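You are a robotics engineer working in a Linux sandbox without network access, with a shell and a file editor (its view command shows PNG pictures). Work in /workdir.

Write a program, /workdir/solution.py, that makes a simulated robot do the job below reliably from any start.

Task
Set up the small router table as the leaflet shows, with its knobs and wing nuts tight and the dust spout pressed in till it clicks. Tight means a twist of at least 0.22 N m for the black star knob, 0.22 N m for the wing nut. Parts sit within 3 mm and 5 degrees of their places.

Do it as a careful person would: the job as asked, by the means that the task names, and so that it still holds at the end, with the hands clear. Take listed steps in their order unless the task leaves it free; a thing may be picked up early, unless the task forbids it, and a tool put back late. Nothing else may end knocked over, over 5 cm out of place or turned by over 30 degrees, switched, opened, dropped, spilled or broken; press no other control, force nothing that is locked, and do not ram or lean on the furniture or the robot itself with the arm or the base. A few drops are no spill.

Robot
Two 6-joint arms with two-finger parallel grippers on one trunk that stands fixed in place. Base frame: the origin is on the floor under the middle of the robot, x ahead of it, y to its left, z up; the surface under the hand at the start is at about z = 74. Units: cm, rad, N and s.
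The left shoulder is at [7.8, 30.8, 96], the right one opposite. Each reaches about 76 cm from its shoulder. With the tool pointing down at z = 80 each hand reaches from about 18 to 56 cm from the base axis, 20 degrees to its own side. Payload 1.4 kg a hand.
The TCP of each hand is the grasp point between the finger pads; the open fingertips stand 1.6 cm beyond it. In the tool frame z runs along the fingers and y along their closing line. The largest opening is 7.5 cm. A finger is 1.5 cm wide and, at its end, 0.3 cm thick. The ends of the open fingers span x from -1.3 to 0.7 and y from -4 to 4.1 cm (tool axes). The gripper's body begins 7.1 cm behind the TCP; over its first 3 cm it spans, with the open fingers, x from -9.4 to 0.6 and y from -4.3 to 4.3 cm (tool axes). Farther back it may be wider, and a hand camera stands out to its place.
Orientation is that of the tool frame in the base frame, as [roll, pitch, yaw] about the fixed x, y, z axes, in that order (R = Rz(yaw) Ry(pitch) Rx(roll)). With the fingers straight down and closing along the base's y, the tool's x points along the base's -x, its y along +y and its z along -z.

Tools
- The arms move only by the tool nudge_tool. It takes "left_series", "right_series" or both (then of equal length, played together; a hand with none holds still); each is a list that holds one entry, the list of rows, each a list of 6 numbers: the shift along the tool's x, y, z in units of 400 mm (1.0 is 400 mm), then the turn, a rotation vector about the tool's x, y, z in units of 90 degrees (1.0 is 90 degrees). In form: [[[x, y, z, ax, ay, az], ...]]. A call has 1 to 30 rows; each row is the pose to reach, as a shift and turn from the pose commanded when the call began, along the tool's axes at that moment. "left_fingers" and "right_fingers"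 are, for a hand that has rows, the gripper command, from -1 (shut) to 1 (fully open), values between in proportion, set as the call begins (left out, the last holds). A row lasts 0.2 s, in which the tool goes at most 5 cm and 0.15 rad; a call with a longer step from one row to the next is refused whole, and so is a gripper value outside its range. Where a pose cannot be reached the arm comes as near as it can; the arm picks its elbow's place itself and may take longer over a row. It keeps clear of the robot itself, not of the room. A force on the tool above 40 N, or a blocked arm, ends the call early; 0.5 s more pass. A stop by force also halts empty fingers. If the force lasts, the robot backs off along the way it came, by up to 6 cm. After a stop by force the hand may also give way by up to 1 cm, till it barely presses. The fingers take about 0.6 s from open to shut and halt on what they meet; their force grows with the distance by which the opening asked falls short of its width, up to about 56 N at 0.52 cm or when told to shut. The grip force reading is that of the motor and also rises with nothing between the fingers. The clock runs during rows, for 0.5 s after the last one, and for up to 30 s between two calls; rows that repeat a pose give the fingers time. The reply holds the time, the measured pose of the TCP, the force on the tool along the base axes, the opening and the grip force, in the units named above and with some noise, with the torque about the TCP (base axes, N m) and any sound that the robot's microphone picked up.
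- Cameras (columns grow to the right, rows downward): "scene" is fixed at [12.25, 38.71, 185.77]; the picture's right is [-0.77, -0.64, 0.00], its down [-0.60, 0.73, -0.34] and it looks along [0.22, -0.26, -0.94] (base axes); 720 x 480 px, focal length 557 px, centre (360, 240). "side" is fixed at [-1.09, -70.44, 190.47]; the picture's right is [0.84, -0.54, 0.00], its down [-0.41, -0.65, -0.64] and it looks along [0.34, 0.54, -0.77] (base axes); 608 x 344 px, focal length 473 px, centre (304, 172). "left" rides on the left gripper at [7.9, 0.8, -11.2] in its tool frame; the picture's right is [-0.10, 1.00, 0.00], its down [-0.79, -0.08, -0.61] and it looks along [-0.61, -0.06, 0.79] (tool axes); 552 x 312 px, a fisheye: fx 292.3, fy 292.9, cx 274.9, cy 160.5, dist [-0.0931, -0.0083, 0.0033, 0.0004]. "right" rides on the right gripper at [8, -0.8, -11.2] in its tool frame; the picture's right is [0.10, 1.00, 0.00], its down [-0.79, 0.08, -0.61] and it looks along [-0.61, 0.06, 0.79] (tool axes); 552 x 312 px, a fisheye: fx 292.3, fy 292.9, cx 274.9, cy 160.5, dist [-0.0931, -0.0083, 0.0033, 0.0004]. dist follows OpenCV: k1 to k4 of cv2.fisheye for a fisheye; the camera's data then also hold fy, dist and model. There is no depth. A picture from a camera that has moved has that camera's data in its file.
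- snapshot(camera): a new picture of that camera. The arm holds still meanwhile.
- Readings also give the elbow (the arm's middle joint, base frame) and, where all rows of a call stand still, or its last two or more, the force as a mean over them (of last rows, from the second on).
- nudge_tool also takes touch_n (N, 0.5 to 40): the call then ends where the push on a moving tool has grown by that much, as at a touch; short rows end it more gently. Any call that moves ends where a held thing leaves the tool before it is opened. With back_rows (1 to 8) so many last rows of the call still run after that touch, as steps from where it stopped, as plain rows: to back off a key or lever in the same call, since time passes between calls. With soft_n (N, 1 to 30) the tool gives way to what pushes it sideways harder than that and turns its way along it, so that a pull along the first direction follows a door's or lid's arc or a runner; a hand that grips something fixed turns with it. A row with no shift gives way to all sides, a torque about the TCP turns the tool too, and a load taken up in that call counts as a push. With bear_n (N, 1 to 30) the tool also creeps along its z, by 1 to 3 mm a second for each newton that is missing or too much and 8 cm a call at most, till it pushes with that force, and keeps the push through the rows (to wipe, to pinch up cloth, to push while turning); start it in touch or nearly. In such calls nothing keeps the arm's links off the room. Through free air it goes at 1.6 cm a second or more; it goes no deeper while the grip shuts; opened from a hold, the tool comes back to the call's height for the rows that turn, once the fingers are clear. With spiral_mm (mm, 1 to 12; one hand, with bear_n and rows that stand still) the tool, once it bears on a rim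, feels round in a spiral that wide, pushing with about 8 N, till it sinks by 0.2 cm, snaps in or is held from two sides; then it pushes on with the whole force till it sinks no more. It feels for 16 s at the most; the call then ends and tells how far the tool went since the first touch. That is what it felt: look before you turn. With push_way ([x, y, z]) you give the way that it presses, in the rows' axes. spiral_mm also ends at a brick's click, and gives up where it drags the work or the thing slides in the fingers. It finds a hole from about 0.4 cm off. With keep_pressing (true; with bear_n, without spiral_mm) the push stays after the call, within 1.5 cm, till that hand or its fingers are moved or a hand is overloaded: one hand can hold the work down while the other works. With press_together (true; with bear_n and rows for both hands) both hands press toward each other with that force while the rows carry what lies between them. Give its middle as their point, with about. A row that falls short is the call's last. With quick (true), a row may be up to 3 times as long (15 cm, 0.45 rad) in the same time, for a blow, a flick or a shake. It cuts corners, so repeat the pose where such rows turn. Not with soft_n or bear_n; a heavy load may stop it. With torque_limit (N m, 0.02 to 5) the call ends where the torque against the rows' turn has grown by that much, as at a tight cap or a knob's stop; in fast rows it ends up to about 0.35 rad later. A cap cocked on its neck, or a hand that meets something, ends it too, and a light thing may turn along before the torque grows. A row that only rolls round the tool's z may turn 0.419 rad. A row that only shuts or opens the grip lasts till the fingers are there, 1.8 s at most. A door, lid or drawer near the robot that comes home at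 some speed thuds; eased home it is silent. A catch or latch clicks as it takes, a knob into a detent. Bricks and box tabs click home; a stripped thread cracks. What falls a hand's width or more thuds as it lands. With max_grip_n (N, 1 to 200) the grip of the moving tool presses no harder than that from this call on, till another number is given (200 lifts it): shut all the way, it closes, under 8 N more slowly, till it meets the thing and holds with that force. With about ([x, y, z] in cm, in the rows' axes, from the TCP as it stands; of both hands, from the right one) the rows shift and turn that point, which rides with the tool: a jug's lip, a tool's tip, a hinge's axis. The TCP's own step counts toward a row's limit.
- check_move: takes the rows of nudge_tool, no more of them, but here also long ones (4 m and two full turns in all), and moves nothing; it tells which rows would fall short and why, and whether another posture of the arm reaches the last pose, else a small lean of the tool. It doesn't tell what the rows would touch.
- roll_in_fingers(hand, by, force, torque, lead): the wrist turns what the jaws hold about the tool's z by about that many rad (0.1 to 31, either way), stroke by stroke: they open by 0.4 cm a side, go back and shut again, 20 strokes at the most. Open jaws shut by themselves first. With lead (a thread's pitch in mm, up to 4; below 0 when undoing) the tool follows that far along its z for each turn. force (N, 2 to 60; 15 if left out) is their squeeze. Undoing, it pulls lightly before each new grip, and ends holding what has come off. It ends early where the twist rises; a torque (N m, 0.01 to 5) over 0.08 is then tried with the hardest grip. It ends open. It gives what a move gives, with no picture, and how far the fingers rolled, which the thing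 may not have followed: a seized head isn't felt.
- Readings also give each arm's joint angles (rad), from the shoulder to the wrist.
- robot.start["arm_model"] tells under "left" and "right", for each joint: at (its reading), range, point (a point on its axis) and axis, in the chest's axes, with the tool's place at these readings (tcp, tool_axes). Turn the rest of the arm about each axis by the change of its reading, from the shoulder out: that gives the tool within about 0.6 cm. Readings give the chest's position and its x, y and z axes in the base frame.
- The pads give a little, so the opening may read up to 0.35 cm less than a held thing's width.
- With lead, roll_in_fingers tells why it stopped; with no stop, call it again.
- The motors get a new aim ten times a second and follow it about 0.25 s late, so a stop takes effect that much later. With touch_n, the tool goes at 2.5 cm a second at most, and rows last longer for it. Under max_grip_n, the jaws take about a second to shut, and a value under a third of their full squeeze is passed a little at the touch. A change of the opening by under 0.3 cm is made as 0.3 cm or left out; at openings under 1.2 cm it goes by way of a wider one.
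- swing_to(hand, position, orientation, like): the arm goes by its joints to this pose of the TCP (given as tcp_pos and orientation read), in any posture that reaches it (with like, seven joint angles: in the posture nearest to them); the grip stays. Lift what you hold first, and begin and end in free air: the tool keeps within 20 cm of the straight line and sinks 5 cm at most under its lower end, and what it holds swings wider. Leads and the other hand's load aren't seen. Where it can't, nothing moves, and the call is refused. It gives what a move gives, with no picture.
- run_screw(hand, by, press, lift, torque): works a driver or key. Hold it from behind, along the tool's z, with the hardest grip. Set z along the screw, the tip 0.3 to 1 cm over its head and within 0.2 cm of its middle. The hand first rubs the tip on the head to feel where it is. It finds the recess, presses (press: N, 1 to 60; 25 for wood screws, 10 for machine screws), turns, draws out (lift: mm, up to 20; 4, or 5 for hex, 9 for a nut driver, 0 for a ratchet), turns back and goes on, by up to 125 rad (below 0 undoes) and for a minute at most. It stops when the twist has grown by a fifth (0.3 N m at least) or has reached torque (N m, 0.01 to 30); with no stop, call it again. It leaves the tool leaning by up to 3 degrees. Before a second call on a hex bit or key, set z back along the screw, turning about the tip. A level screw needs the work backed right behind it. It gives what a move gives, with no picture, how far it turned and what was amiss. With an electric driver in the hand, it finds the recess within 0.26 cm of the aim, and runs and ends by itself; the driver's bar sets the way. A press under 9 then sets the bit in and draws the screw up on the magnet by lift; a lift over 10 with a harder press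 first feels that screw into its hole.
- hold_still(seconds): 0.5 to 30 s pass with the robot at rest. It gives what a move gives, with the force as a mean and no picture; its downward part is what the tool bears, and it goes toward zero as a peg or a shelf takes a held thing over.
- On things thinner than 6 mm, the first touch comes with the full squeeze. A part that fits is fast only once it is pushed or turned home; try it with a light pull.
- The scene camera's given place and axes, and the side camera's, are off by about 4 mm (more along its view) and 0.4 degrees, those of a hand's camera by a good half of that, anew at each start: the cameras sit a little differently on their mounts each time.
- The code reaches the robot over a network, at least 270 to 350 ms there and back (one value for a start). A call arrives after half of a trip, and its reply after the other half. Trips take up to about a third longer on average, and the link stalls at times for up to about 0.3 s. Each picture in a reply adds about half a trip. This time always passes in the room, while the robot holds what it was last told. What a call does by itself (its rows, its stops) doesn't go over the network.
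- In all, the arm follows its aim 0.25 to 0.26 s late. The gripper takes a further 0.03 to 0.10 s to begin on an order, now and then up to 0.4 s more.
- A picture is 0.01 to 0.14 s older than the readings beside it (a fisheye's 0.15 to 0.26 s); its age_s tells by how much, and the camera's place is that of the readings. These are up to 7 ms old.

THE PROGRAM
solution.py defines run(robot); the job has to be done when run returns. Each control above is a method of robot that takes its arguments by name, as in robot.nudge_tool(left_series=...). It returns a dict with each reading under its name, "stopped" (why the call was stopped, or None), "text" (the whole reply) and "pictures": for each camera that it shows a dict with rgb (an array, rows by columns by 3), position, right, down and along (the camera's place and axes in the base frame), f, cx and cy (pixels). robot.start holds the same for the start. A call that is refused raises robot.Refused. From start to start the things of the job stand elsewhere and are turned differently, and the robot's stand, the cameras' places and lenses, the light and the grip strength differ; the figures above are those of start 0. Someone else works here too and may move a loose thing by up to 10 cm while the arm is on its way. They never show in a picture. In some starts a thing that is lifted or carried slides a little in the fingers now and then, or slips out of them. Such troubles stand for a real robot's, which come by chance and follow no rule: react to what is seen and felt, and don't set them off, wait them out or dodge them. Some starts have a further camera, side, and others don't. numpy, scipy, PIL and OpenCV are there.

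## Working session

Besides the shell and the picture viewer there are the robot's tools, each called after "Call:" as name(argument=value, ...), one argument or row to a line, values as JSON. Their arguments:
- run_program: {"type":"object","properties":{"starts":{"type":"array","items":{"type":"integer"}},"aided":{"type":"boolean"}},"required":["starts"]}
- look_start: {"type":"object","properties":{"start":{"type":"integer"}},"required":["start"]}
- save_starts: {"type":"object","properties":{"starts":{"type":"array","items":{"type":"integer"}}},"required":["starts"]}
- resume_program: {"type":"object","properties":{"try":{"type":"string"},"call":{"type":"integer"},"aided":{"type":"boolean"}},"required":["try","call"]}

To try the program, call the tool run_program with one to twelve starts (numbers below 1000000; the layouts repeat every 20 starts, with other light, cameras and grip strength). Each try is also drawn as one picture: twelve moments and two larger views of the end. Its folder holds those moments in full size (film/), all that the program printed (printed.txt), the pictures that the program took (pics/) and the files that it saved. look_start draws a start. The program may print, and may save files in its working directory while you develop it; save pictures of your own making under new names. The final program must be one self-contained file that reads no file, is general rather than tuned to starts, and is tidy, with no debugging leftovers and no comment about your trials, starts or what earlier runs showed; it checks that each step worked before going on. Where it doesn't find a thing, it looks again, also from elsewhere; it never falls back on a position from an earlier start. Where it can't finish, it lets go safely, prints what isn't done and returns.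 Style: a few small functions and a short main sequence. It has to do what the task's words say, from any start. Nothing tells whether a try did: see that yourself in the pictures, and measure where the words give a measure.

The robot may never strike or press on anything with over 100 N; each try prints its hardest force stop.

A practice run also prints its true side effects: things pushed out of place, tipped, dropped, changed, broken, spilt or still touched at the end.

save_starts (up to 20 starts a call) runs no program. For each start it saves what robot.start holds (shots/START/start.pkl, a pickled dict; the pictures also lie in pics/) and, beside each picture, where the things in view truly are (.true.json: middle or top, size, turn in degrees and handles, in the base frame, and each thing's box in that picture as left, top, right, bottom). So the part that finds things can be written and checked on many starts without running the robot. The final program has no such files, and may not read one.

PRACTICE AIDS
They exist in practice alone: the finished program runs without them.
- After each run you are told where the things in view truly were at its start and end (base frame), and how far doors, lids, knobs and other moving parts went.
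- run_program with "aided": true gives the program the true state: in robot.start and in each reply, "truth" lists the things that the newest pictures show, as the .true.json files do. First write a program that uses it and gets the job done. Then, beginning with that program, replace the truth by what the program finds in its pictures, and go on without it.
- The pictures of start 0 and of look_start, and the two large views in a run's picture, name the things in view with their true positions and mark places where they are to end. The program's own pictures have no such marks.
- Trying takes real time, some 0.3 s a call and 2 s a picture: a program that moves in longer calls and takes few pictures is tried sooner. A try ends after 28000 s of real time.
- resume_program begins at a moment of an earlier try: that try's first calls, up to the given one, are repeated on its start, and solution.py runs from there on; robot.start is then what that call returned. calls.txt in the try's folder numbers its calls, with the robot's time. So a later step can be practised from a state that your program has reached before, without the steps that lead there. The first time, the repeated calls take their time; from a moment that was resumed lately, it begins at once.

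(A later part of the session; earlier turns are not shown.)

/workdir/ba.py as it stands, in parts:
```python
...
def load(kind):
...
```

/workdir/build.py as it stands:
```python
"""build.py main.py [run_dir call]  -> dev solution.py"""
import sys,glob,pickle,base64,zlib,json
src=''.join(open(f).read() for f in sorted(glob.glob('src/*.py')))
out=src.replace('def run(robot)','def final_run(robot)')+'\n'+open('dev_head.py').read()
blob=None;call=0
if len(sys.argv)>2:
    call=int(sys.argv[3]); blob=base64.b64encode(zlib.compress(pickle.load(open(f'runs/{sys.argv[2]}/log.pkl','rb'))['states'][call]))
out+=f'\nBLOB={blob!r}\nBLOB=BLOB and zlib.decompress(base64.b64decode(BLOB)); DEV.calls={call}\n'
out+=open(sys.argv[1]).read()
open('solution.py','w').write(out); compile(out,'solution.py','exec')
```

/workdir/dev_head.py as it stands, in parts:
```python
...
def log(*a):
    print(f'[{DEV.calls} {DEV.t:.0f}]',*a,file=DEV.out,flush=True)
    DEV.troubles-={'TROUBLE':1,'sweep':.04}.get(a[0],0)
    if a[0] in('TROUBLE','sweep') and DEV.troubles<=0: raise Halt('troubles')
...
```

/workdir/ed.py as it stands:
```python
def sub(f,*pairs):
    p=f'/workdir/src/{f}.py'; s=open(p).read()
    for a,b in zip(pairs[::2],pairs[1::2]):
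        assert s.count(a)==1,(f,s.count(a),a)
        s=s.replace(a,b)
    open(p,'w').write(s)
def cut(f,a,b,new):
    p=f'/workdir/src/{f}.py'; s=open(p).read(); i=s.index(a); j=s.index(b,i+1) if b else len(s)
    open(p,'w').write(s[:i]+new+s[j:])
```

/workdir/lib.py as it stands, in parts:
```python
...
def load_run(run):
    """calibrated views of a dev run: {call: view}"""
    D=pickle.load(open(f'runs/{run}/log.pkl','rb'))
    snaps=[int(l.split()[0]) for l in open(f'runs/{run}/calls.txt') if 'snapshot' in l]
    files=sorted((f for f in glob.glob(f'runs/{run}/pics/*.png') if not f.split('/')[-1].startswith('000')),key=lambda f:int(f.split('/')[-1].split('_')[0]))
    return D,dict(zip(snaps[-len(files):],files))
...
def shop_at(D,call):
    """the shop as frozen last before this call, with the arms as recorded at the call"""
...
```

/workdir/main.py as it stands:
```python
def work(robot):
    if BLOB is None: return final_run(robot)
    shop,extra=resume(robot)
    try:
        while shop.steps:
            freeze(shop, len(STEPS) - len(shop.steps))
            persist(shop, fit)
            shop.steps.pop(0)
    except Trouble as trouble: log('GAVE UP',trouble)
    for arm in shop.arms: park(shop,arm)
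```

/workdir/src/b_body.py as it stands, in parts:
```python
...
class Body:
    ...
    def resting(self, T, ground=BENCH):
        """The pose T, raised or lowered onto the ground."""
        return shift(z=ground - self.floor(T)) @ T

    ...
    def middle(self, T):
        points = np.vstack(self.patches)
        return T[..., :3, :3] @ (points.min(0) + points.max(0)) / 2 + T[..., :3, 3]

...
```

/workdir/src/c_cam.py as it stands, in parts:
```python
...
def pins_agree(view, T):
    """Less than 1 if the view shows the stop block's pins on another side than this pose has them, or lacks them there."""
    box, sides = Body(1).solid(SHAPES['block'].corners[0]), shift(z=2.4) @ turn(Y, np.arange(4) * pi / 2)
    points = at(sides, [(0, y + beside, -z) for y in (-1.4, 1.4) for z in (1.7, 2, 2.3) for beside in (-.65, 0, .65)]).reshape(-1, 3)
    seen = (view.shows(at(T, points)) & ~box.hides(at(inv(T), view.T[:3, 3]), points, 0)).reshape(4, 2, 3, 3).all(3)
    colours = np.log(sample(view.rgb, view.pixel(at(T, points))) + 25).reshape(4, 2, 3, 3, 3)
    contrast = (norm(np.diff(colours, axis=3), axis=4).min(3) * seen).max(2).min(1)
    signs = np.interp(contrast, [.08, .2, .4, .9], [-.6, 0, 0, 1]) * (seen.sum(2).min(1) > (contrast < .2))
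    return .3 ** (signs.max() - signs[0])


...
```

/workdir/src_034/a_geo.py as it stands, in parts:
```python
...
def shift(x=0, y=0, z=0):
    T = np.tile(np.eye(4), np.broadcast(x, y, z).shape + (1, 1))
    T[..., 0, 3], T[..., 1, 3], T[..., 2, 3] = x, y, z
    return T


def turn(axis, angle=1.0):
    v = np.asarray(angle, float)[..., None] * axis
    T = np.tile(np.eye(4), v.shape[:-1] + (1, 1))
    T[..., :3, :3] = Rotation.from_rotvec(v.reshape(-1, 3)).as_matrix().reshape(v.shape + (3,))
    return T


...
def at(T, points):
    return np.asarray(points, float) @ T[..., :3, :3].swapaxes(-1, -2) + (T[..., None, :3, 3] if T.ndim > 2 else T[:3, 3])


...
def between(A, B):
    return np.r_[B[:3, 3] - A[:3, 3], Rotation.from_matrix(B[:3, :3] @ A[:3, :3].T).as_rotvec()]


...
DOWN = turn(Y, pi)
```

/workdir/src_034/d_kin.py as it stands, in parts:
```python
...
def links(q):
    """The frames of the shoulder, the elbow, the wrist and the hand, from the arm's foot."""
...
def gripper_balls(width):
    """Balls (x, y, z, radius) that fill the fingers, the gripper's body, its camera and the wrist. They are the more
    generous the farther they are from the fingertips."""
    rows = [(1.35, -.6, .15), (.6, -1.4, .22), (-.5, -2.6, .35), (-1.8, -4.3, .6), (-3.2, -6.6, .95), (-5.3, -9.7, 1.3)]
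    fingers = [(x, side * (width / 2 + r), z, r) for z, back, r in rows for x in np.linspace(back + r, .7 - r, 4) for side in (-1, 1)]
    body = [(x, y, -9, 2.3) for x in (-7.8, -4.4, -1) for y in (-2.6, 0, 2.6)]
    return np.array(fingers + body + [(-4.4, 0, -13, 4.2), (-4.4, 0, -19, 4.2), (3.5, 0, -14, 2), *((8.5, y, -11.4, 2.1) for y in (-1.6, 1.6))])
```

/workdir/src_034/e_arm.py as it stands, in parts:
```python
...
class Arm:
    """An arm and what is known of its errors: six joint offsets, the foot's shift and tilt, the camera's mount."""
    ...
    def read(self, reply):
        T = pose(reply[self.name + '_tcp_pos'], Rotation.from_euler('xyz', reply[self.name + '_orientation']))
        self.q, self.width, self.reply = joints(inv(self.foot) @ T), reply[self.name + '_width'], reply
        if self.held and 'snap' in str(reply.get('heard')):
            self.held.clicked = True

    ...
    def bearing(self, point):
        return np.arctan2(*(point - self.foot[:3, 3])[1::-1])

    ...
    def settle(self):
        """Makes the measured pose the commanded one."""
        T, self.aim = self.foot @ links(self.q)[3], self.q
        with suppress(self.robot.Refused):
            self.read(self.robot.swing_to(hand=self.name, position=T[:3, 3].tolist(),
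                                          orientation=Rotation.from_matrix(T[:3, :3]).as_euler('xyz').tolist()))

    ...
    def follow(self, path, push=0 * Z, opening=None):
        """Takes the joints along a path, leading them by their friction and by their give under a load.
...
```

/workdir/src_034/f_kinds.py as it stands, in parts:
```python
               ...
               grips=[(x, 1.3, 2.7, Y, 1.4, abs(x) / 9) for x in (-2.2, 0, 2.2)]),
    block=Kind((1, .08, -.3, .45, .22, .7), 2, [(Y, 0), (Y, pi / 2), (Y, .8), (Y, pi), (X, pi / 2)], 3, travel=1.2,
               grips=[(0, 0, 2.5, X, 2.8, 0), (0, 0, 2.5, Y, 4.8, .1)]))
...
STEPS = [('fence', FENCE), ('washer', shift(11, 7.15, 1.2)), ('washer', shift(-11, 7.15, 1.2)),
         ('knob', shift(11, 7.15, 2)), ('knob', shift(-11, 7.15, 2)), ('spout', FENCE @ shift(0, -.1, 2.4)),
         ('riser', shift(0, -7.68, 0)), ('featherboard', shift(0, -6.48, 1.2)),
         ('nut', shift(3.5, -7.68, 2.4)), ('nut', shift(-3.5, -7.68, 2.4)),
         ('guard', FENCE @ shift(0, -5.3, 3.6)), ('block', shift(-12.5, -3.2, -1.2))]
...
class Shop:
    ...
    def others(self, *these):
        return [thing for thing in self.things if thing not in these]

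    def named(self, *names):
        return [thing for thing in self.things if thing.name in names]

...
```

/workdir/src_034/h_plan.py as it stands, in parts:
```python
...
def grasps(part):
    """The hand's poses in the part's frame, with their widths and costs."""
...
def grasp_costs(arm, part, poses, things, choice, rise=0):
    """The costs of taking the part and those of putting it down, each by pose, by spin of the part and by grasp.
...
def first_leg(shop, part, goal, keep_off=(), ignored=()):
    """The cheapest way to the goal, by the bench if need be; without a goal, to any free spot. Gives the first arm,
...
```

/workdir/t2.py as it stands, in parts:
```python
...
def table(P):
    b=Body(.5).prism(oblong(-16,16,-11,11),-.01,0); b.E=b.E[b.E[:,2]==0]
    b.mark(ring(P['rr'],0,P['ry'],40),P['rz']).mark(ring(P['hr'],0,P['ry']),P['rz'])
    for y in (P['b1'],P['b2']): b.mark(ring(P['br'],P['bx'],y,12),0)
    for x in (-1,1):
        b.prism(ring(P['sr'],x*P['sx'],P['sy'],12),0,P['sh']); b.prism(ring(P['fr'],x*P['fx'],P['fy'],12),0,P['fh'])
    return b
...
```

View /workdir/view/sv.png

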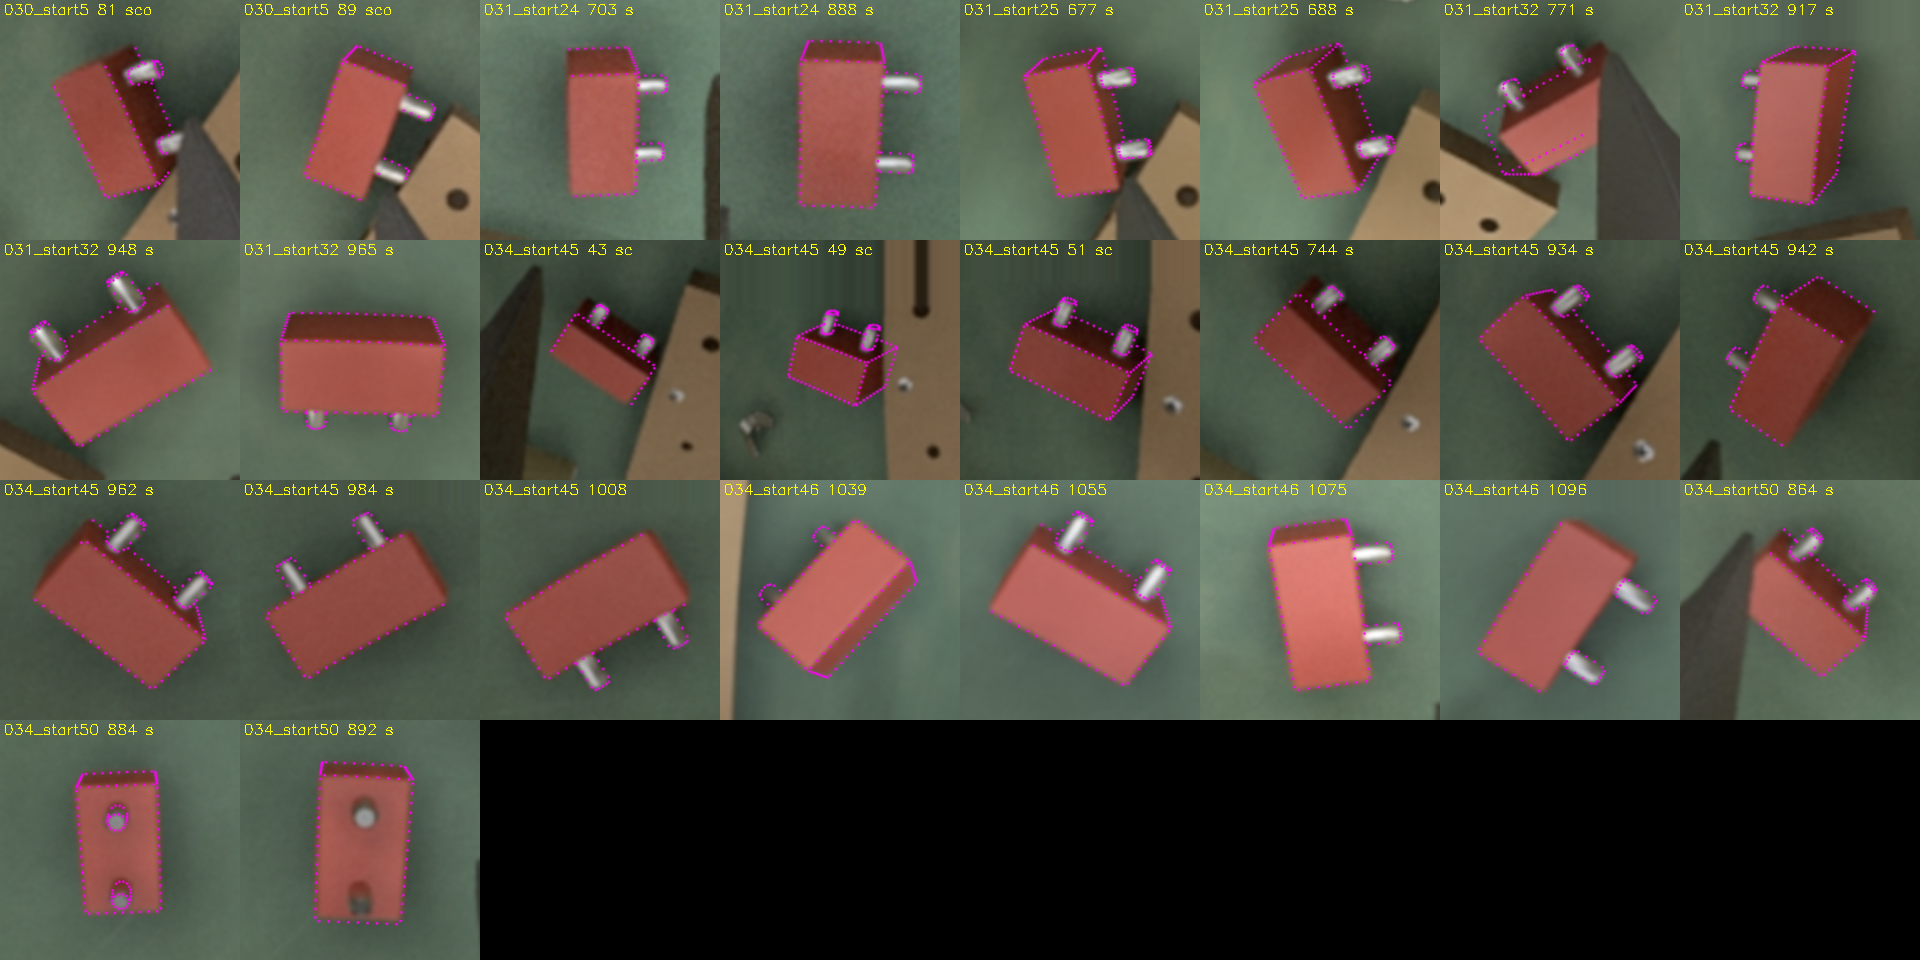

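```bash
cd /workdir; cat > /tmp/e.py <<'E'
from ed import *
sub('c_cam',"(norm(np.diff(colours, axis=3), axis=4).min(3) * seen).max(2).min(1)","(norm(np.diff(colours, axis=3), axis=4).min(3) * seen).max(2).prod(1) ** .5")
E
PYTHONPATH=. python3 /tmp/e.py
cat > /tmp/t.py <<'E'
exec(open('lib.py').read())
def shot(*a): pass
D,files=load_run('034_start50'); shop=shop_at(D,884)
part=shop.named('block')[0]; part.T=part.body.resting(shift(37.3,.8)@turn(Z,.77)@turn(Y,pi))
print([ (t.name,t.middle()) for t in shop.things])
goal=shop.table.T@STEPS[-1][1]
first_leg(shop,part,goal)
G,w,c=grasps(part); pitch=np.degrees(np.arctan2(G[:,0,2],-G[:,2,2]))
print(pitch[w>4].round())
things=shop.others(part)
for name,T in(('up',part.T),('side',part.body.resting(shift(37.3,.8)@turn(Z,np.arange(8)*pi/4)@turn(Y,pi/2)))):
    T=T.reshape(-1,4,4)
    for arm in shop.arms:
        k=grasp_costs(arm,part,T,things,(G,w,c))[0].min((0,1)); print(name,arm.name,pitch[np.isfinite(k)&(w>4)].round())
E
python3 /tmp/t.py
```

```text
[('trunk', array([-1.25,  0.  , 88.5 ])), ('table', array([44.84, 26.59, 83.7 ])), ('leaflet', array([71.66, 27.14, 96.31])), ('block', array([37.3,  0.8, 75.2])), ('rack', array([57.82, -3.24, 74.6 ])), ('stores', array([ 50.  , 102.59,  81.  ]))]
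plan block NONE [37.3  0.8 75.2] take [0. 0.] goal 0.8129317429705636 338
[-180.  175.  170.  165.  160.  155.  150.  144.  139.  134.  129.  124.  119.  113.  108.  103.   98.   93.   88.   83.   77.   72.   67.   62.   57.   52.   46.   41.
   36.   31.   26.   21.   15.   10.    5.    0.   -5.  -10.  -15.  -21.  -26.  -31.  -36.  -41.  -46.  -52.  -57.  -62.  -67.  -72.  -77.  -83.  -88.  -93.  -98. -103.
 -108. -113. -119. -124. -129. -134. -139. -144. -150. -155. -160. -165. -170. -175.]
up left [-180.  175.  170.  165.  160.  155.  150.  144. -134. -139. -144. -150. -155. -160. -165. -170. -175.]
up right [-180. -129. -134. -139. -144. -150. -155. -160. -165. -170. -175.]
side left [ 139.  134.  129.  124.  119.  113.  108.  103.   98.   93.   88.   83.   77.   72.   67.   62.   57.  -46.  -52.  -57.  -62.  -67.  -72.  -77.  -83.  -88.  -93.  -98.
 -103. -108. -113. -119. -124.]
side right [ 139.  134.  129.  124.  119.  113.  108.  103.   98.   93.   88.   83.   77.   72.   67.   62.   57.  -41.  -46.  -52.  -57.  -62.  -67.  -72.  -77.  -83.  -88.  -93.
  -98. -103. -108. -113. -119. -124.]
```

```bash
cd /workdir; cat > /tmp/e.py <<'E'
from ed import *
sub('f_kinds',"(Y, pi), (X, pi / 2)], 3, travel=1.2,","(Y, pi), (X, pi / 2)], 3, [(Y, 0), (Y, pi / 2), (Y, pi)], travel=1.2,")
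E
PYTHONPATH=. python3 /tmp/e.py; time python3 /tmp/t.py | sed -n 2p; grep -n "STOP\|TROUBLE" runs/034_start42/log.txt | cut -c1-420;  grep -n "STOP\|TROUBLE" runs/034_start56/log.txt | cut -c1-420 | head -5
```

```text
plan block NONE [37.3  0.8 75.2] take [0. 0.] goal 0.8129317429705636 450
126:[71 213] STOP {'left hand out of reach, approached as far as the arm can': "row 26 (row 26: the arm would meet the robot's body; short by 0.5 cm and 0.017 rad)"} F [0.4, 0.1, 2.0] M [0.02, -0.05, 0.03] w 4.19 lag [-15.  34.  14. -15.  13.  20.]
127:[72 214] TROUBLE the left arm was stopped
153:[84 258] STOP {'right hand out of reach, approached as far as the arm can': "row 24 (row 24: the arm would meet the robot's body; short by 0.9 cm and 0.017 rad)"} F [-0.3, 1.2, 2.1] M [-0.08, 0.01, -0.08] w 4.21 lag [ -4.  38. 115. -98. -19. -20.]
154:[85 259] TROUBLE the right arm was stopped
181:[98 317] STOP {'left hand out of reach, approached as far as the arm can': "row 26 (row 26: the arm would meet the robot's body; short by 0.4 cm and 0.017 rad)"} F [0.5, 1.0, 2.4] M [-0.05, 0.0, 0.02] w 4.19 lag [-16.  36.  14.  22. -14.  15.]
182:[99 318] TROUBLE the left arm was stopped
208:[111 362] STOP {'right hand out of reach, approached as far as the arm can': "row 28 (row 28: the arm would meet the robot's body; short by 0.6 cm and 0.017 rad)"} F [1.1, -0.1, 2.8] M [-0.01, 0.11, -0.02] w 4.21 lag [ 12.  18.  51. -54.  14. -20.]
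209:[112 363] TROUBLE the right arm was stopped
573:[338 950] TROUBLE the left hand does not get where it should
1252:[889 2406] STOP {'left hand out of reach, approached as far as the arm can': "row 5 (row 5: the arm would meet the robot's body; short by 0.1 cm and 0.07 rad)"} F [-0.5, -1.4, 5.8] M [0.03, -0.02, 0.08] w 3.5 lag [ 56.  19.  -7.  -1. 181. 451.]
1253:[890 2407] TROUBLE the left arm was stopped
353:[249 656] STOP {'stopped': 'stopped in row 4 (left hand): the force on the tool passed its limit at 40 N (the readings are from after the stop); the commanded pose is now the measured one', 'stops so far': '1, the hardest at 40 N', 'stopped in row 4 (left hand)': 'the force on the tool passed its limit at 40 N (the readings are from after the stop); the commanded pose is now the measured one'} F [-0.7, 0.3, 4.2] 
354:[250 658] TROUBLE the left arm was stopped
757:[561 1473] STOP {'stopped': 'stopped in row 14 (left hand): the held thing left the tool; the commanded pose is now the measured one', 'heard': 'thud', 'stops so far': '1, the hardest at 40 N', 'stopped in row 14 (left hand)': 'the held thing left the tool; the commanded pose is now the measured one'} F [0.3, 0.3, 0.4] M [-0.02, 0.01, -0.03] w 0.0 lag [ 294.   41.  589.   58.  -47. -128.]
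758:[562 1474] TROUBLE the left arm was stopped
782:[574 1506] TROUBLE the nut is out of reach
real	0m1.181s
user	0m1.427s
sys	0m0.136s
```

```bash
cd /workdir; cat > /tmp/e.py <<'E'
from ed import *
sub('f_kinds',"[(Y, 0), (Y, pi / 2), (Y, pi)], travel","[(Y, 0), (Y, pi / 2), (Y, 1.9)], travel")
E
PYTHONPATH=. python3 /tmp/e.py; time python3 /tmp/t.py | sed -n 2p; cat > /tmp/t2.py <<'E'
exec(open('lib.py').read())
def shot(*a): pass
D,files=load_run('034_start42')
for call in (69,70,71,84,98,111,124,125,888,889):
    shop=shop_at(D,call)
    R=[r for r in D['rec'] if r['call']==call]
    if not R: continue
    r=R[-1]; arm=shop.arms[r['h']=='right']
    s,e,w,h=(arm.foot@T for T in links(r['q']))
    B=gripper_balls(r['w']); P=at(h,B[:,:3]); k=(P[:,0]-B[:,3]).argmin()
    print(call,r['h'],'q',r['q'],'tcp',h[:3,3],'wrist',w[:3,3],'elbow',e[:3,3],'cam',at(h,[8,0,-11.2]),'gbody',at(h,[-4.4,0,-13]),'back',at(h,[-9.4,0,-7]))
E
python3 /tmp/t2.py; sed -n 120,128p runs/034_start42/log.txt | cut -c1-200; sed -n 1240,1253p runs/034_start42/log.txt | cut -c1-200
```

```text
plan block [37.3  0.8] 562 cost 9.7 left first 0.5 to [35.89 -2.39] 0.5 lean 25.0 46.0
69 right q [-1.4   0.1   1.55  1.41  0.   -0.  ] tcp [ 10.54 -56.72 102.02] wrist [ 11.01 -59.04 126.32] elbow [  6.78 -34.51 122.26] cam [  9.04 -47.94 112.51] gbody [ 11.16 -59.96 115.34] back [ 12.09 -65.36 109.78]
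70 left q [0.14 0.23 1.43 0.85 0.04 0.19] tcp [ 49.3   36.14 103.48] wrist [ 38.72  34.55 125.44] elbow [ 14.02  31.12 121.68] cam [ 36.24  36.32 107.83] gbody [ 45.18  35.29 116.54] back [ 52.76  35.14 114.63]
71 left q [-1.16  0.55  1.84  0.53  0.07  0.37] tcp [21.58 -4.77 80.25] wrist [ 20.66  -3.81 104.66] elbow [ 12.28  15.53 118.5 ] cam [21.11  5.55 89.34] gbody [21.39 -6.11 93.91] back [ 21.66 -12.34  89.2 ]
84 right q [ 1.01  0.15  2.34  0.22 -0.2  -0.56] tcp [22.49 -2.04 82.87] wrist [ 19.64  -8.31 106.34] elbow [  9.15 -24.98 122.1 ] cam [ 22.32 -14.25  89.22] gbody [21.51 -4.02 96.41] back [21.55  3.15 93.33]
98 left q [-1.22  0.81  1.42  0.95 -0.04  0.33] tcp [21.62 -5.91 80.11] wrist [ 21.36 -11.43 103.87] elbow [ 13.36  10.16 114.15] cam [21.09  1.5  91.7 ] gbody [ 21.37 -10.98  92.86] back [ 21.67 -15.66  86.62]
111 right q [ 0.8   0.11  2.59 -0.06 -0.49 -0.85] tcp [23.06 -5.32 80.46] wrist [ 20.5  -15.03 102.59] elbow [  9.48 -26.4  122.22] cam [ 25.12 -18.43  84.12] gbody [ 22.79 -10.2   93.28] back [21.55 -2.64 91.77]
124 right q [-0.29  0.31  1.56  1.28 -0.01  0.19] tcp [ 35.69 -37.87  95.78] wrist [ 39.76 -40.08 119.75] elbow [ 15.63 -32.87 121.13] cam [ 28.66 -34.29 107.06] gbody [ 39.68 -40.02 108.74] back [ 44.07 -42.27 102.69]
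125 right q [-1.4   0.1   1.55  1.4   0.01 -0.  ] tcp [ 10.61 -56.77 102.02] wrist [ 11.14 -58.96 126.34] elbow [  6.79 -34.45 122.27] cam [  9.13 -47.93 112.46] gbody [ 11.29 -59.93 115.36] back [ 12.2  -65.36 109.83]
889 left q [-0.63 -0.39  2.55  0.58 -0.1  -0.25] tcp [23.26 18.2  87.81] wrist [ 18.7   20.82 111.66] elbow [ -0.46  34.69 120.43] cam [12.27 22.35 94.98] gbody [ 22.3   18.65 101.49] back [28.81 16.19 97.94]
[67 188]    noted block [29.37 -8.52 75.79] 0.81 [0.81 1.  ] [ 2.75 -6.17 -0.09] tilt 0.1/0 yaw 143.4/-37.0
[67 188] plan washer [22.52 -5.07] 16 cost 4.9 left first 1.6 to goal 1.8 lean 10.0 10.0
[67 188] route right [ 10.65 -56.94 101.98] len 110.0 gap [3.23 4.  ] 3.2
[69 200]    follow right 38 miss [-0.18  1.58  0.22  6.03  2.18  3.73]
[69 200] route left [21.37 -4.63 79.97] len 124.0 gap [4.   0.11] 0.8
[71 213] EXTRA {'left hand out of reach, approached as far as the arm can': "row 26 (row 26: the arm would meet the robot's body; short by 0.5 cm and 0.017 rad)"}
[71 213] STOP {'left hand out of reach, approached as far as the arm can': "row 26 (row 26: the arm would meet the robot's body; short by 0.5 cm and 0.017 rad)"} F [0.4, 0.1, 2.0] M [0.02, -0.05, 0.03
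[72 214] TROUBLE the left arm was stopped
[75 218]    follow left 5 miss [-1.15  0.08  0.11 -1.21 -1.46 -0.57]
[882 2394] table left share 0.97 sd [0.52 0.4  0.31 2.73 3.99 3.46]
[882 2394] learn left 1.6 [-2.15  0.27  0.09  2.73 -0.09 -5.89]
[882 2394] held nut share 0.42 moved [-0.45  0.25  0.67  0.11 -4.33 -0.07] truth [ 5.4  -3.93  0.45] tilt 4.4/5 yaw -89.5/-91.0 w 3.5
[883 2397]    follow left 5 miss [-0.91  1.04 -1.07  3.72  2.93 -3.07]
[884 2397] table left share 0.97 sd [0.5  0.43 0.33 3.17 4.28 3.75]
[884 2397] learn left 0.7 [ 1.49  0.27  0.25  0.33 -2.71  1.28]
[884 2397] held nut share 0.47 moved [ 0.57  0.59  0.37 -0.02  0.12  0.01] truth [ 6.1  -2.84 -0.57] tilt 0.5/0 yaw -90.2/-92.0 w 3.5
[885 2399]    follow left 2 miss [ 0.63  2.57 -0.51  2.94  1.59  8.88]
[886 2401]    follow left 2 miss [-0.42  1.11  0.16  0.15  3.33  4.67]
[887 2403]    follow left 7 miss [-0.32  0.76  6.83  1.96  0.13  0.83]
[888 2403] peck nut 0 [-0.32  0.81  5.83  1.96  0.13  0.83] F [-2.7, 1.6, 11.4] M [0.05, -0.04, -0.01] w 3.5 lag [-11.  27.  35. -55. -15.  -2.] TRUE [1.8 0.  7. ] tilt 5 yaw -1.0 [ 9. 17. 16. 18. 16.
[889 2406] EXTRA {'left hand out of reach, approached as far as the arm can': "row 5 (row 5: the arm would meet the robot's body; short by 0.1 cm and 0.07 rad)"}
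[889 2406] STOP {'left hand out of reach, approached as far as the arm can': "row 5 (row 5: the arm would meet the robot's body; short by 0.1 cm and 0.07 rad)"} F [-0.5, -1.4, 5.8] M [0.03, -0.02, 0.0
[890 2407] TROUBLE the left arm was stopped
real	0m1.045s
user	0m1.239s
sys	0m0.183s
```

```bash
cd /workdir; sed -n 560,574p runs/034_start42/log.txt | cut -c1-220; sed -n 340,354p runs/034_start56/log.txt | cut -c1-200; cat sv.py; ls runs/034_start42/
```

```text
[329 916]    follow right 32 miss [  2.98  -0.42   0.75   5.81 -12.02  -3.31]
[330 916]    noted knob [ 37.16 -11.59  75.18] 0.83 [0.84 0.97] [ 1.58 -3.95  0.1 ] tilt 0.1/0 yaw 3.2/-117.0
[330 916]    noted rack [ 48.22 -13.5   74.66] 0.46 [0.64 0.62] None
[330 916] plan knob [ 37.16 -11.59] 44 cost 1.5 left first 0.0 to goal 0.0 lean 10.0 10.0
[330 916] route right [ 10.65 -56.94 101.98] len 95.0 gap [2.9 4. ] 3.1
[332 929]    follow right 33 miss [ 0.21  0.53  1.4  -0.16 -2.49 -1.36]
[332 929] route left [ 35.28 -11.59  81.08] len 120.0 gap [4.   2.89] 2.9
[334 941]    follow left 42 miss [  2.16  -2.6    3.79 -14.24 -10.2   -0.25]
[335 941] part knob share 0.57 moved [ 1.64 -0.71  0.66  2.33  7.41 -1.32] truth [ 4.9  -5.2   0.64] tilt 7.8/0 yaw 2.0/-117.0
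[335 941] learn left 2.9 [  0.     0.     0.76  41.13 128.95  -0.  ]
[336 946]    follow left 15 miss [-13.92  18.4  -25.22  84.04  66.29  -2.26]
[337 948]    follow left 5 miss [ 0.32 -1.48  6.92 -7.92 -8.66  0.49]
[338 950]    follow left 4 miss [-10.45  12.7  -16.13  60.08  52.69  -2.56]
[338 950] TROUBLE the left hand does not get where it should
[341 955]    follow left 5 miss [  7.85  -9.56 -23.14 -27.9  -18.85  -0.43]
[239 619] plan knob [ 45.63 -14.43] 44 cost 3.0 left first 0.6 to goal 0.9 lean 29.0 26.0
[239 619] route right [ 10.65 -56.94 102.  ] len 91.0 gap [3.31 4.  ] 3.4
[241 632]    follow right 32 miss [-1.15  0.36  0.7  -3.47 10.16  4.86]
[241 632] route left [ 43.28 -14.14  80.37] len 116.0 gap [4.   2.42] 3.1
[243 645]    follow left 40 miss [-0.03 -1.22  0.63 -2.03 -7.57  5.68]
[244 645] part knob share 0.5 moved [ 3.73 -1.48  1.35  3.64  0.18 -1.99] truth [2.11 7.52 0.66] tilt 0.8/0 yaw 0.9/179.0
[244 645] learn left 0.1 [  0.     0.     0.66 -10.5   -8.98  -0.  ]
[245 649]    follow left 11 miss [-0.01  1.13  0.63 -3.06 -0.31 -1.56]
[246 649] part knob share 0.5 moved [ 1.38 -0.13  0.2  -0.11  0.06 -0.59] truth [3.51 7.43 0.78] tilt 0.1/0 yaw 0.3/179.0
[246 649] learn left 0.1 [ 0.    0.    0.78 -1.89  1.11  0.  ]
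[247 653]    follow left 12 miss [ -9.36  10.69 -18.03  40.81  43.77  -1.7 ]
[248 655]    follow left 5 miss [-8.78  9.18 -9.24 44.51 34.77 -1.64]
[249 656] EXTRA {'stopped': 'stopped in row 4 (left hand): the force on the tool passed its limit at 40 N (the readings are from after the stop); the commanded pose is now the measured one', 'stopped 
[249 656] STOP {'stopped': 'stopped in row 4 (left hand): the force on the tool passed its limit at 40 N (the readings are from after the stop); the commanded pose is now the measured one', 'stops so 
[250 658] TROUBLE the left arm was stopped
exec(open('lib.py').read())
run=sys.argv[1]; D,files=load_run(run); ims=[]; import os
for call in map(int,sys.argv[2:]):
    S=[s for s in D['shots'] if s['call']==call]
    v=View(picture(files[call])); items=[]
    for s in S:
        v.T=s['cam']; v.free=np.unpackbits(s['free'])[:v.free.size].reshape(v.free.shape)>0
        b=SHAPES[s['name']]
        if s.get('body'): b=Body(1); b.__dict__.update(s['body'])
        if s['T'] is not None: items.append((b,s['T'],inv(s['cam'])@s['T']))
    items=[(b,v.T@rel) for b,T,rel in items]
    im=overlay(v,items if not os.environ.get('RAW') else [],float(os.environ.get('S',1.5)),gamma=float(os.environ.get('G',.8))); cv2.putText(im,str(call),(5,20),0,.7,(0,255,255),2); ims.append(im)
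grid(ims,int(os.environ.get('N',2)),'view/sv.png')
calls.txt
film
film.png
log.pkl
log.txt
pics
printed.txt
solution.py
```

```bash
cd /workdir; cat > /tmp/t2.py <<'E'
exec(open('lib.py').read())
np.set_printoptions(precision=3)
def shot(*a): pass
for run,calls in (('034_start42',(334,336,337,338,341)),('034_start56',(243,245,247,248,249))):
  D,files=load_run(run)
  for call in calls:
    shop=shop_at(D,call)
    r=[r for r in D['rec'] if r['call']==call][-1]; arm=shop.arms[r['h']=='right']
    s,e,w,h=(arm.foot@T for T in links(r['q']))
    print(call,r['h'],'q',r['q'],'lag',r['aim']-r['q'],'tcp',h[:3,3].round(1),'wrist',w[:3,3].round(1),'elbow',e[:3,3].round(1),r['f'])
  print(shop.table.T[:3,3])
E
python3 /tmp/t2.py; sed -n 336,338p runs/034_start42/calls.txt | cut -c1-300; ls runs/034_start42/film | head -20
```

```text
334 left q [-0.947  1.047  0.898  0.98  -0.092 -0.491] lag [-0.009  0.037 -0.023 -0.006 -0.015 -0.013] tcp [ 35.5 -11.9  81.4] wrist [ 35.1 -10.5 105.8] elbow [ 20.5   9.8 109.2] [-1.7, 3.3, -0.1]
336 left q [-0.909  1.392  0.384  1.387 -0.003 -0.434] lag [ 0.007  0.065 -0.134  0.067  0.014  0.012] tcp [34.5 -9.5 77.6] wrist [ 38.7 -11.9 101.6] elbow [ 23.2   7.9 100.7] [-3.6, 2.3, 0.4]
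337 left q [-0.912  1.357  0.307  1.379 -0.007 -0.442] lag [ 0.001  0.021 -0.057  0.036  0.001 -0.01 ] tcp [ 35.9 -11.5  81. ] wrist [ 38.3 -11.7 105.3] elbow [ 23.    8.  101.6] [0.0, 1.1, 0.4]
338 left q [-0.909  1.426  0.274  1.436  0.001 -0.434] lag [ 0.007  0.035 -0.024  0.021  0.01   0.011] tcp [ 34.9 -10.1  78.6] wrist [ 38.7 -11.9 102.6] elbow [23.3  7.8 99.8] [-2.5, 1.6, 1.2]
341 left q [-0.908  1.363  0.291  1.467 -0.001 -0.433] lag [ 0.006 -0.028 -0.041  0.063 -0.002  0.013] tcp [34.9 -9.9 81.3] wrist [ 38.5 -11.6 105.4] elbow [ 23.1   8.1 101.4] [0.2, -0.3, -2.2]
[32.007 14.635 82.2  ]
243 left q [-0.88   1.083  0.922  0.643 -0.132 -0.395] lag [-0.003  0.035 -0.031 -0.014 -0.01  -0.011] tcp [ 43.3 -14.3  80.4] wrist [ 37.9  -8.6 103.5] elbow [ 22.1  10.5 108.4] [-2.8, 3.2, 1.1]
245 left q [-0.878  1.326  0.477  0.909 -0.141 -0.338] lag [-0.001  0.06  -0.078  0.055 -0.021  0.015] tcp [ 44.4 -14.9  79. ] wrist [ 39.7 -10.6 102.6] elbow [ 23.6   8.8 102.4] [-4.4, 5.3, 0.0]
247 left q [-0.869  1.421  0.389  0.961 -0.124 -0.323] lag [ 0.006  0.101 -0.139  0.097  0.011  0.016] tcp [ 44.  -13.9  76. ] wrist [ 40.4 -10.7 100. ] elbow [24.1  8.6 99.9] [0.3, -1.4, 2.9]
248 left q [-0.875  1.473  0.24   1.054 -0.138 -0.324] lag [-0.004 -0.036  0.01   0.007 -0.017 -0.001] tcp [ 44.1 -14.1  77.1] wrist [ 40.2 -11.  101.1] elbow [24.1  8.3 98.6] [0.6, 0.7, -0.6]
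249 left q [-0.87   1.426  0.376  0.969 -0.133 -0.325] lag [ 0.007  0.094 -0.126  0.036  0.02  -0.018] tcp [ 44.1 -13.9  76.1] wrist [ 40.4 -10.8 100. ] elbow [24.1  8.5 99.8] [-0.7, 0.3, 4.2]
[44.39  26.929 82.2  ]
336 946.0 s nudge_tool
337 948.2 s nudge_tool
338 950.1 s nudge_tool
00_0s.png
01_56s.png
02_152s.png
03_232s.png
04_407s.png
05_621s.png
06_862s.png
07_1019s.png
08_1401s.png
09_1728s.png
10_2242s.png
11_2407s.png
```

```bash
cd /workdir; cat > e8.py <<'E'
def work(robot):
    arm=Arm(robot,'left'); r=Arm(robot,'right'); arm.settle(); r.settle()
    r.follow([np.array([-1.4,.1,1.55,1.4,0,0])])
    H=arm.foot@links(arm.q)[3]; out=[]
    for y in (-8,2,10,18,26,34):
      for z in (75.5,80,85,92):
        for roll in (-1.57,0,1.57):
          for side in (0,):
            xs=np.arange(32,11,-.7)
            Ts=shift(xs,y,z)@turn(Z,arm.bearing(np.array([22,y,z])))@DOWN@turn(Z,roll)
            rows=[(between(np.eye(4),T)/np.repeat([40,pi/2],3)).tolist() for T in inv(H)@Ts]
            try: a=robot.check_move(left_series=[rows]); txt=a['text']
            except Exception as e: txt='EXC '+str(e)
            out.append((y,z,roll,Ts,txt))
    pickle.dump((arm.foot,out),open('probe.pkl','wb')); log(out[0][-1]); log(out[40][-1])
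E
python3 build.py e8.py
```

```text
(no output)
```

Call:
run_program(
  starts=[42],
  aided=true,
)

```text
start 42: the program ran to its end; ended at 34 s after 75 calls; force stops 0; side effects: none; picture: runs/035_start42/film.png
truly, at the start (base frame, cm): small router table middle [35.3, 16.8, 79.6], turned -92.0 degrees; router fence middle [37.6, 41.8, 76.4], turned 1.0 degrees; orange bit guard middle [53.3, -17.9, 76.1], turned -151.0 degrees; red stop block middle [29.1, -7.9, 75.8], turned -37.0 degrees; wooden riser middle [37.4, 71.4, 74.6], turned -172.0 degrees; yellow featherboard middle [48.4, 62.0, 74.6], turned -158.0 degrees; thick white washer middle [51.4, 10.4, 74.4], turned -52.0 degrees; thick white washer middle [22.3, -4.4, 74.4], turned -9.0 degrees; black dust spout middle [61.8, 56.2, 75.9], turned 148.0 degrees; black star knob middle [37.0, -11.2, 75.3], turned -117.0 degrees; wing nut middle [51.4, -29.5, 74.7], turned -52.0 degrees; black star knob middle [32.0, -19.6, 75.3], turned 45.0 degrees; wing nut middle [25.6, -18.3, 74.7], turned 177.0 degrees; router table leaflet middle [64.3, 17.0, 96.3], turned -90.0 degrees
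truly, at the end (base frame, cm): small router table middle [35.3, 16.8, 79.6], turned -92.0 degrees; router fence middle [37.6, 41.8, 76.4], turned 1.0 degrees; orange bit guard middle [53.3, -17.9, 76.1], turned -151.0 degrees; red stop block middle [29.1, -7.9, 75.8], turned -37.0 degrees; wooden riser middle [37.4, 71.4, 74.6], turned -172.0 degrees; yellow featherboard middle [48.4, 62.0, 74.6], turned -158.0 degrees; thick white washer middle [51.4, 10.4, 74.4], turned -52.0 degrees; thick white washer middle [22.3, -4.4, 74.4], turned -9.0 degrees; black dust spout middle [61.8, 56.2, 75.9], turned 148.0 degrees; black star knob middle [37.0, -11.2, 75.3], turned -117.0 degrees; wing nut middle [51.4, -29.5, 74.7], turned -52.0 degrees; black star knob middle [32.0, -19.6, 75.3], turned 45.0 degrees; wing nut middle [25.6, -18.3, 74.7], turned 177.0 degrees; router table leaflet middle [64.3, 17.0, 96.3], turned -90.0 degrees
```

```bash
cd /workdir; cut -c1-1200 runs/035_start42/log.txt; cat > /tmp/t.py <<'E'
exec(open('lib.py').read())
import re
foot,out=pickle.load(open('runs/035_start42/probe.pkl','rb'))
for y,z,roll,Ts,txt in out[:6]: print(y,z,roll,txt[:400])
E
python3 /tmp/t.py
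```

```text
[3 6]    follow right 1 miss [ -0.51  -7.59   8.13 -39.37   1.58  -7.84]
[75 6] EXC the rows must be a list of 1 to 30 entries
[75 6] EXC the rows must be a list of 1 to 30 entries
[75 6] END real 5 cpu 1
-8 75.5 -1.57 EXC the rows must be a list of 1 to 30 entries
-8 75.5 0 EXC the rows must be a list of 1 to 30 entries
-8 75.5 1.57 EXC the rows must be a list of 1 to 30 entries
-8 80 -1.57 EXC the rows must be a list of 1 to 30 entries
-8 80 0 EXC the rows must be a list of 1 to 30 entries
-8 80 1.57 EXC the rows must be a list of 1 to 30 entries
```

```bash
cd /workdir; sed -i 's/np.arange(32,11,-.7)/np.linspace(32,12,29)/' e8.py; python3 build.py e8.py
```

```text
(no output)
```

Call:
run_program(
  starts=[42],
  aided=true,
)

```text
start 42: the program ran to its end; ended at 34 s after 75 calls; force stops 0; side effects: none; picture: runs/036_start42/film.png
truly, at the start (base frame, cm): small router table middle [35.3, 16.8, 79.6], turned -92.0 degrees; router fence middle [37.6, 41.8, 76.4], turned 1.0 degrees; orange bit guard middle [53.3, -17.9, 76.1], turned -151.0 degrees; red stop block middle [29.1, -7.9, 75.8], turned -37.0 degrees; wooden riser middle [37.4, 71.4, 74.6], turned -172.0 degrees; yellow featherboard middle [48.4, 62.0, 74.6], turned -158.0 degrees; thick white washer middle [51.4, 10.4, 74.4], turned -52.0 degrees; thick white washer middle [22.3, -4.4, 74.4], turned -9.0 degrees; black dust spout middle [61.8, 56.2, 75.9], turned 148.0 degrees; black star knob middle [37.0, -11.2, 75.3], turned -117.0 degrees; wing nut middle [51.4, -29.5, 74.7], turned -52.0 degrees; black star knob middle [32.0, -19.6, 75.3], turned 45.0 degrees; wing nut middle [25.6, -18.3, 74.7], turned 177.0 degrees; router table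 leaflet middle [64.3, 17.0, 96.3], turned -90.0 degrees
truly, at the end (base frame, cm): small router table middle [35.3, 16.8, 79.6], turned -92.0 degrees; router fence middle [37.6, 41.8, 76.4], turned 1.0 degrees; orange bit guard middle [53.3, -17.9, 76.1], turned -151.0 degrees; red stop block middle [29.1, -7.9, 75.8], turned -37.0 degrees; wooden riser middle [37.4, 71.4, 74.6], turned -172.0 degrees; yellow featherboard middle [48.4, 62.0, 74.6], turned -158.0 degrees; thick white washer middle [51.4, 10.4, 74.4], turned -52.0 degrees; thick white washer middle [22.3, -4.4, 74.4], turned -9.0 degrees; black dust spout middle [61.8, 56.2, 75.9], turned 148.0 degrees; black star knob middle [37.0, -11.2, 75.3], turned -117.0 degrees; wing nut middle [51.4, -29.5, 74.7], turned -52.0 degrees; black star knob middle [32.0, -19.6, 75.3], turned 45.0 degrees; wing nut middle [25.6, -18.3, 74.7], turned 177.0 degrees; router table leaflet middle [64.3, 17.0, 96.3], turned -90.0 degrees
```

```bash
cd /workdir; cut -c1-1500 runs/036_start42/log.txt
```

```text
[3 6]    follow right 1 miss [ -0.71  -6.98   7.14 -33.48   2.54  -5.77]
[75 6] left hand would fall short: row 20, 21, 22, 23, 24, 25, 26, 27, 28, 29 (row 20: the arm would meet the robot's body; short by 1.0 cm and 0.0 rad; no clear posture reaches the last pose from here)
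[75 6] left hand would fall short: row 18, 19, 20, 21, 22, 23, 24, 25, 26, 27, 28, 29 (row 18: the arm would meet the robot's body; short by 0.8 cm and 0.0 rad; no clear posture reaches the last pose from here)
[75 6] END real 40 cpu 1
```

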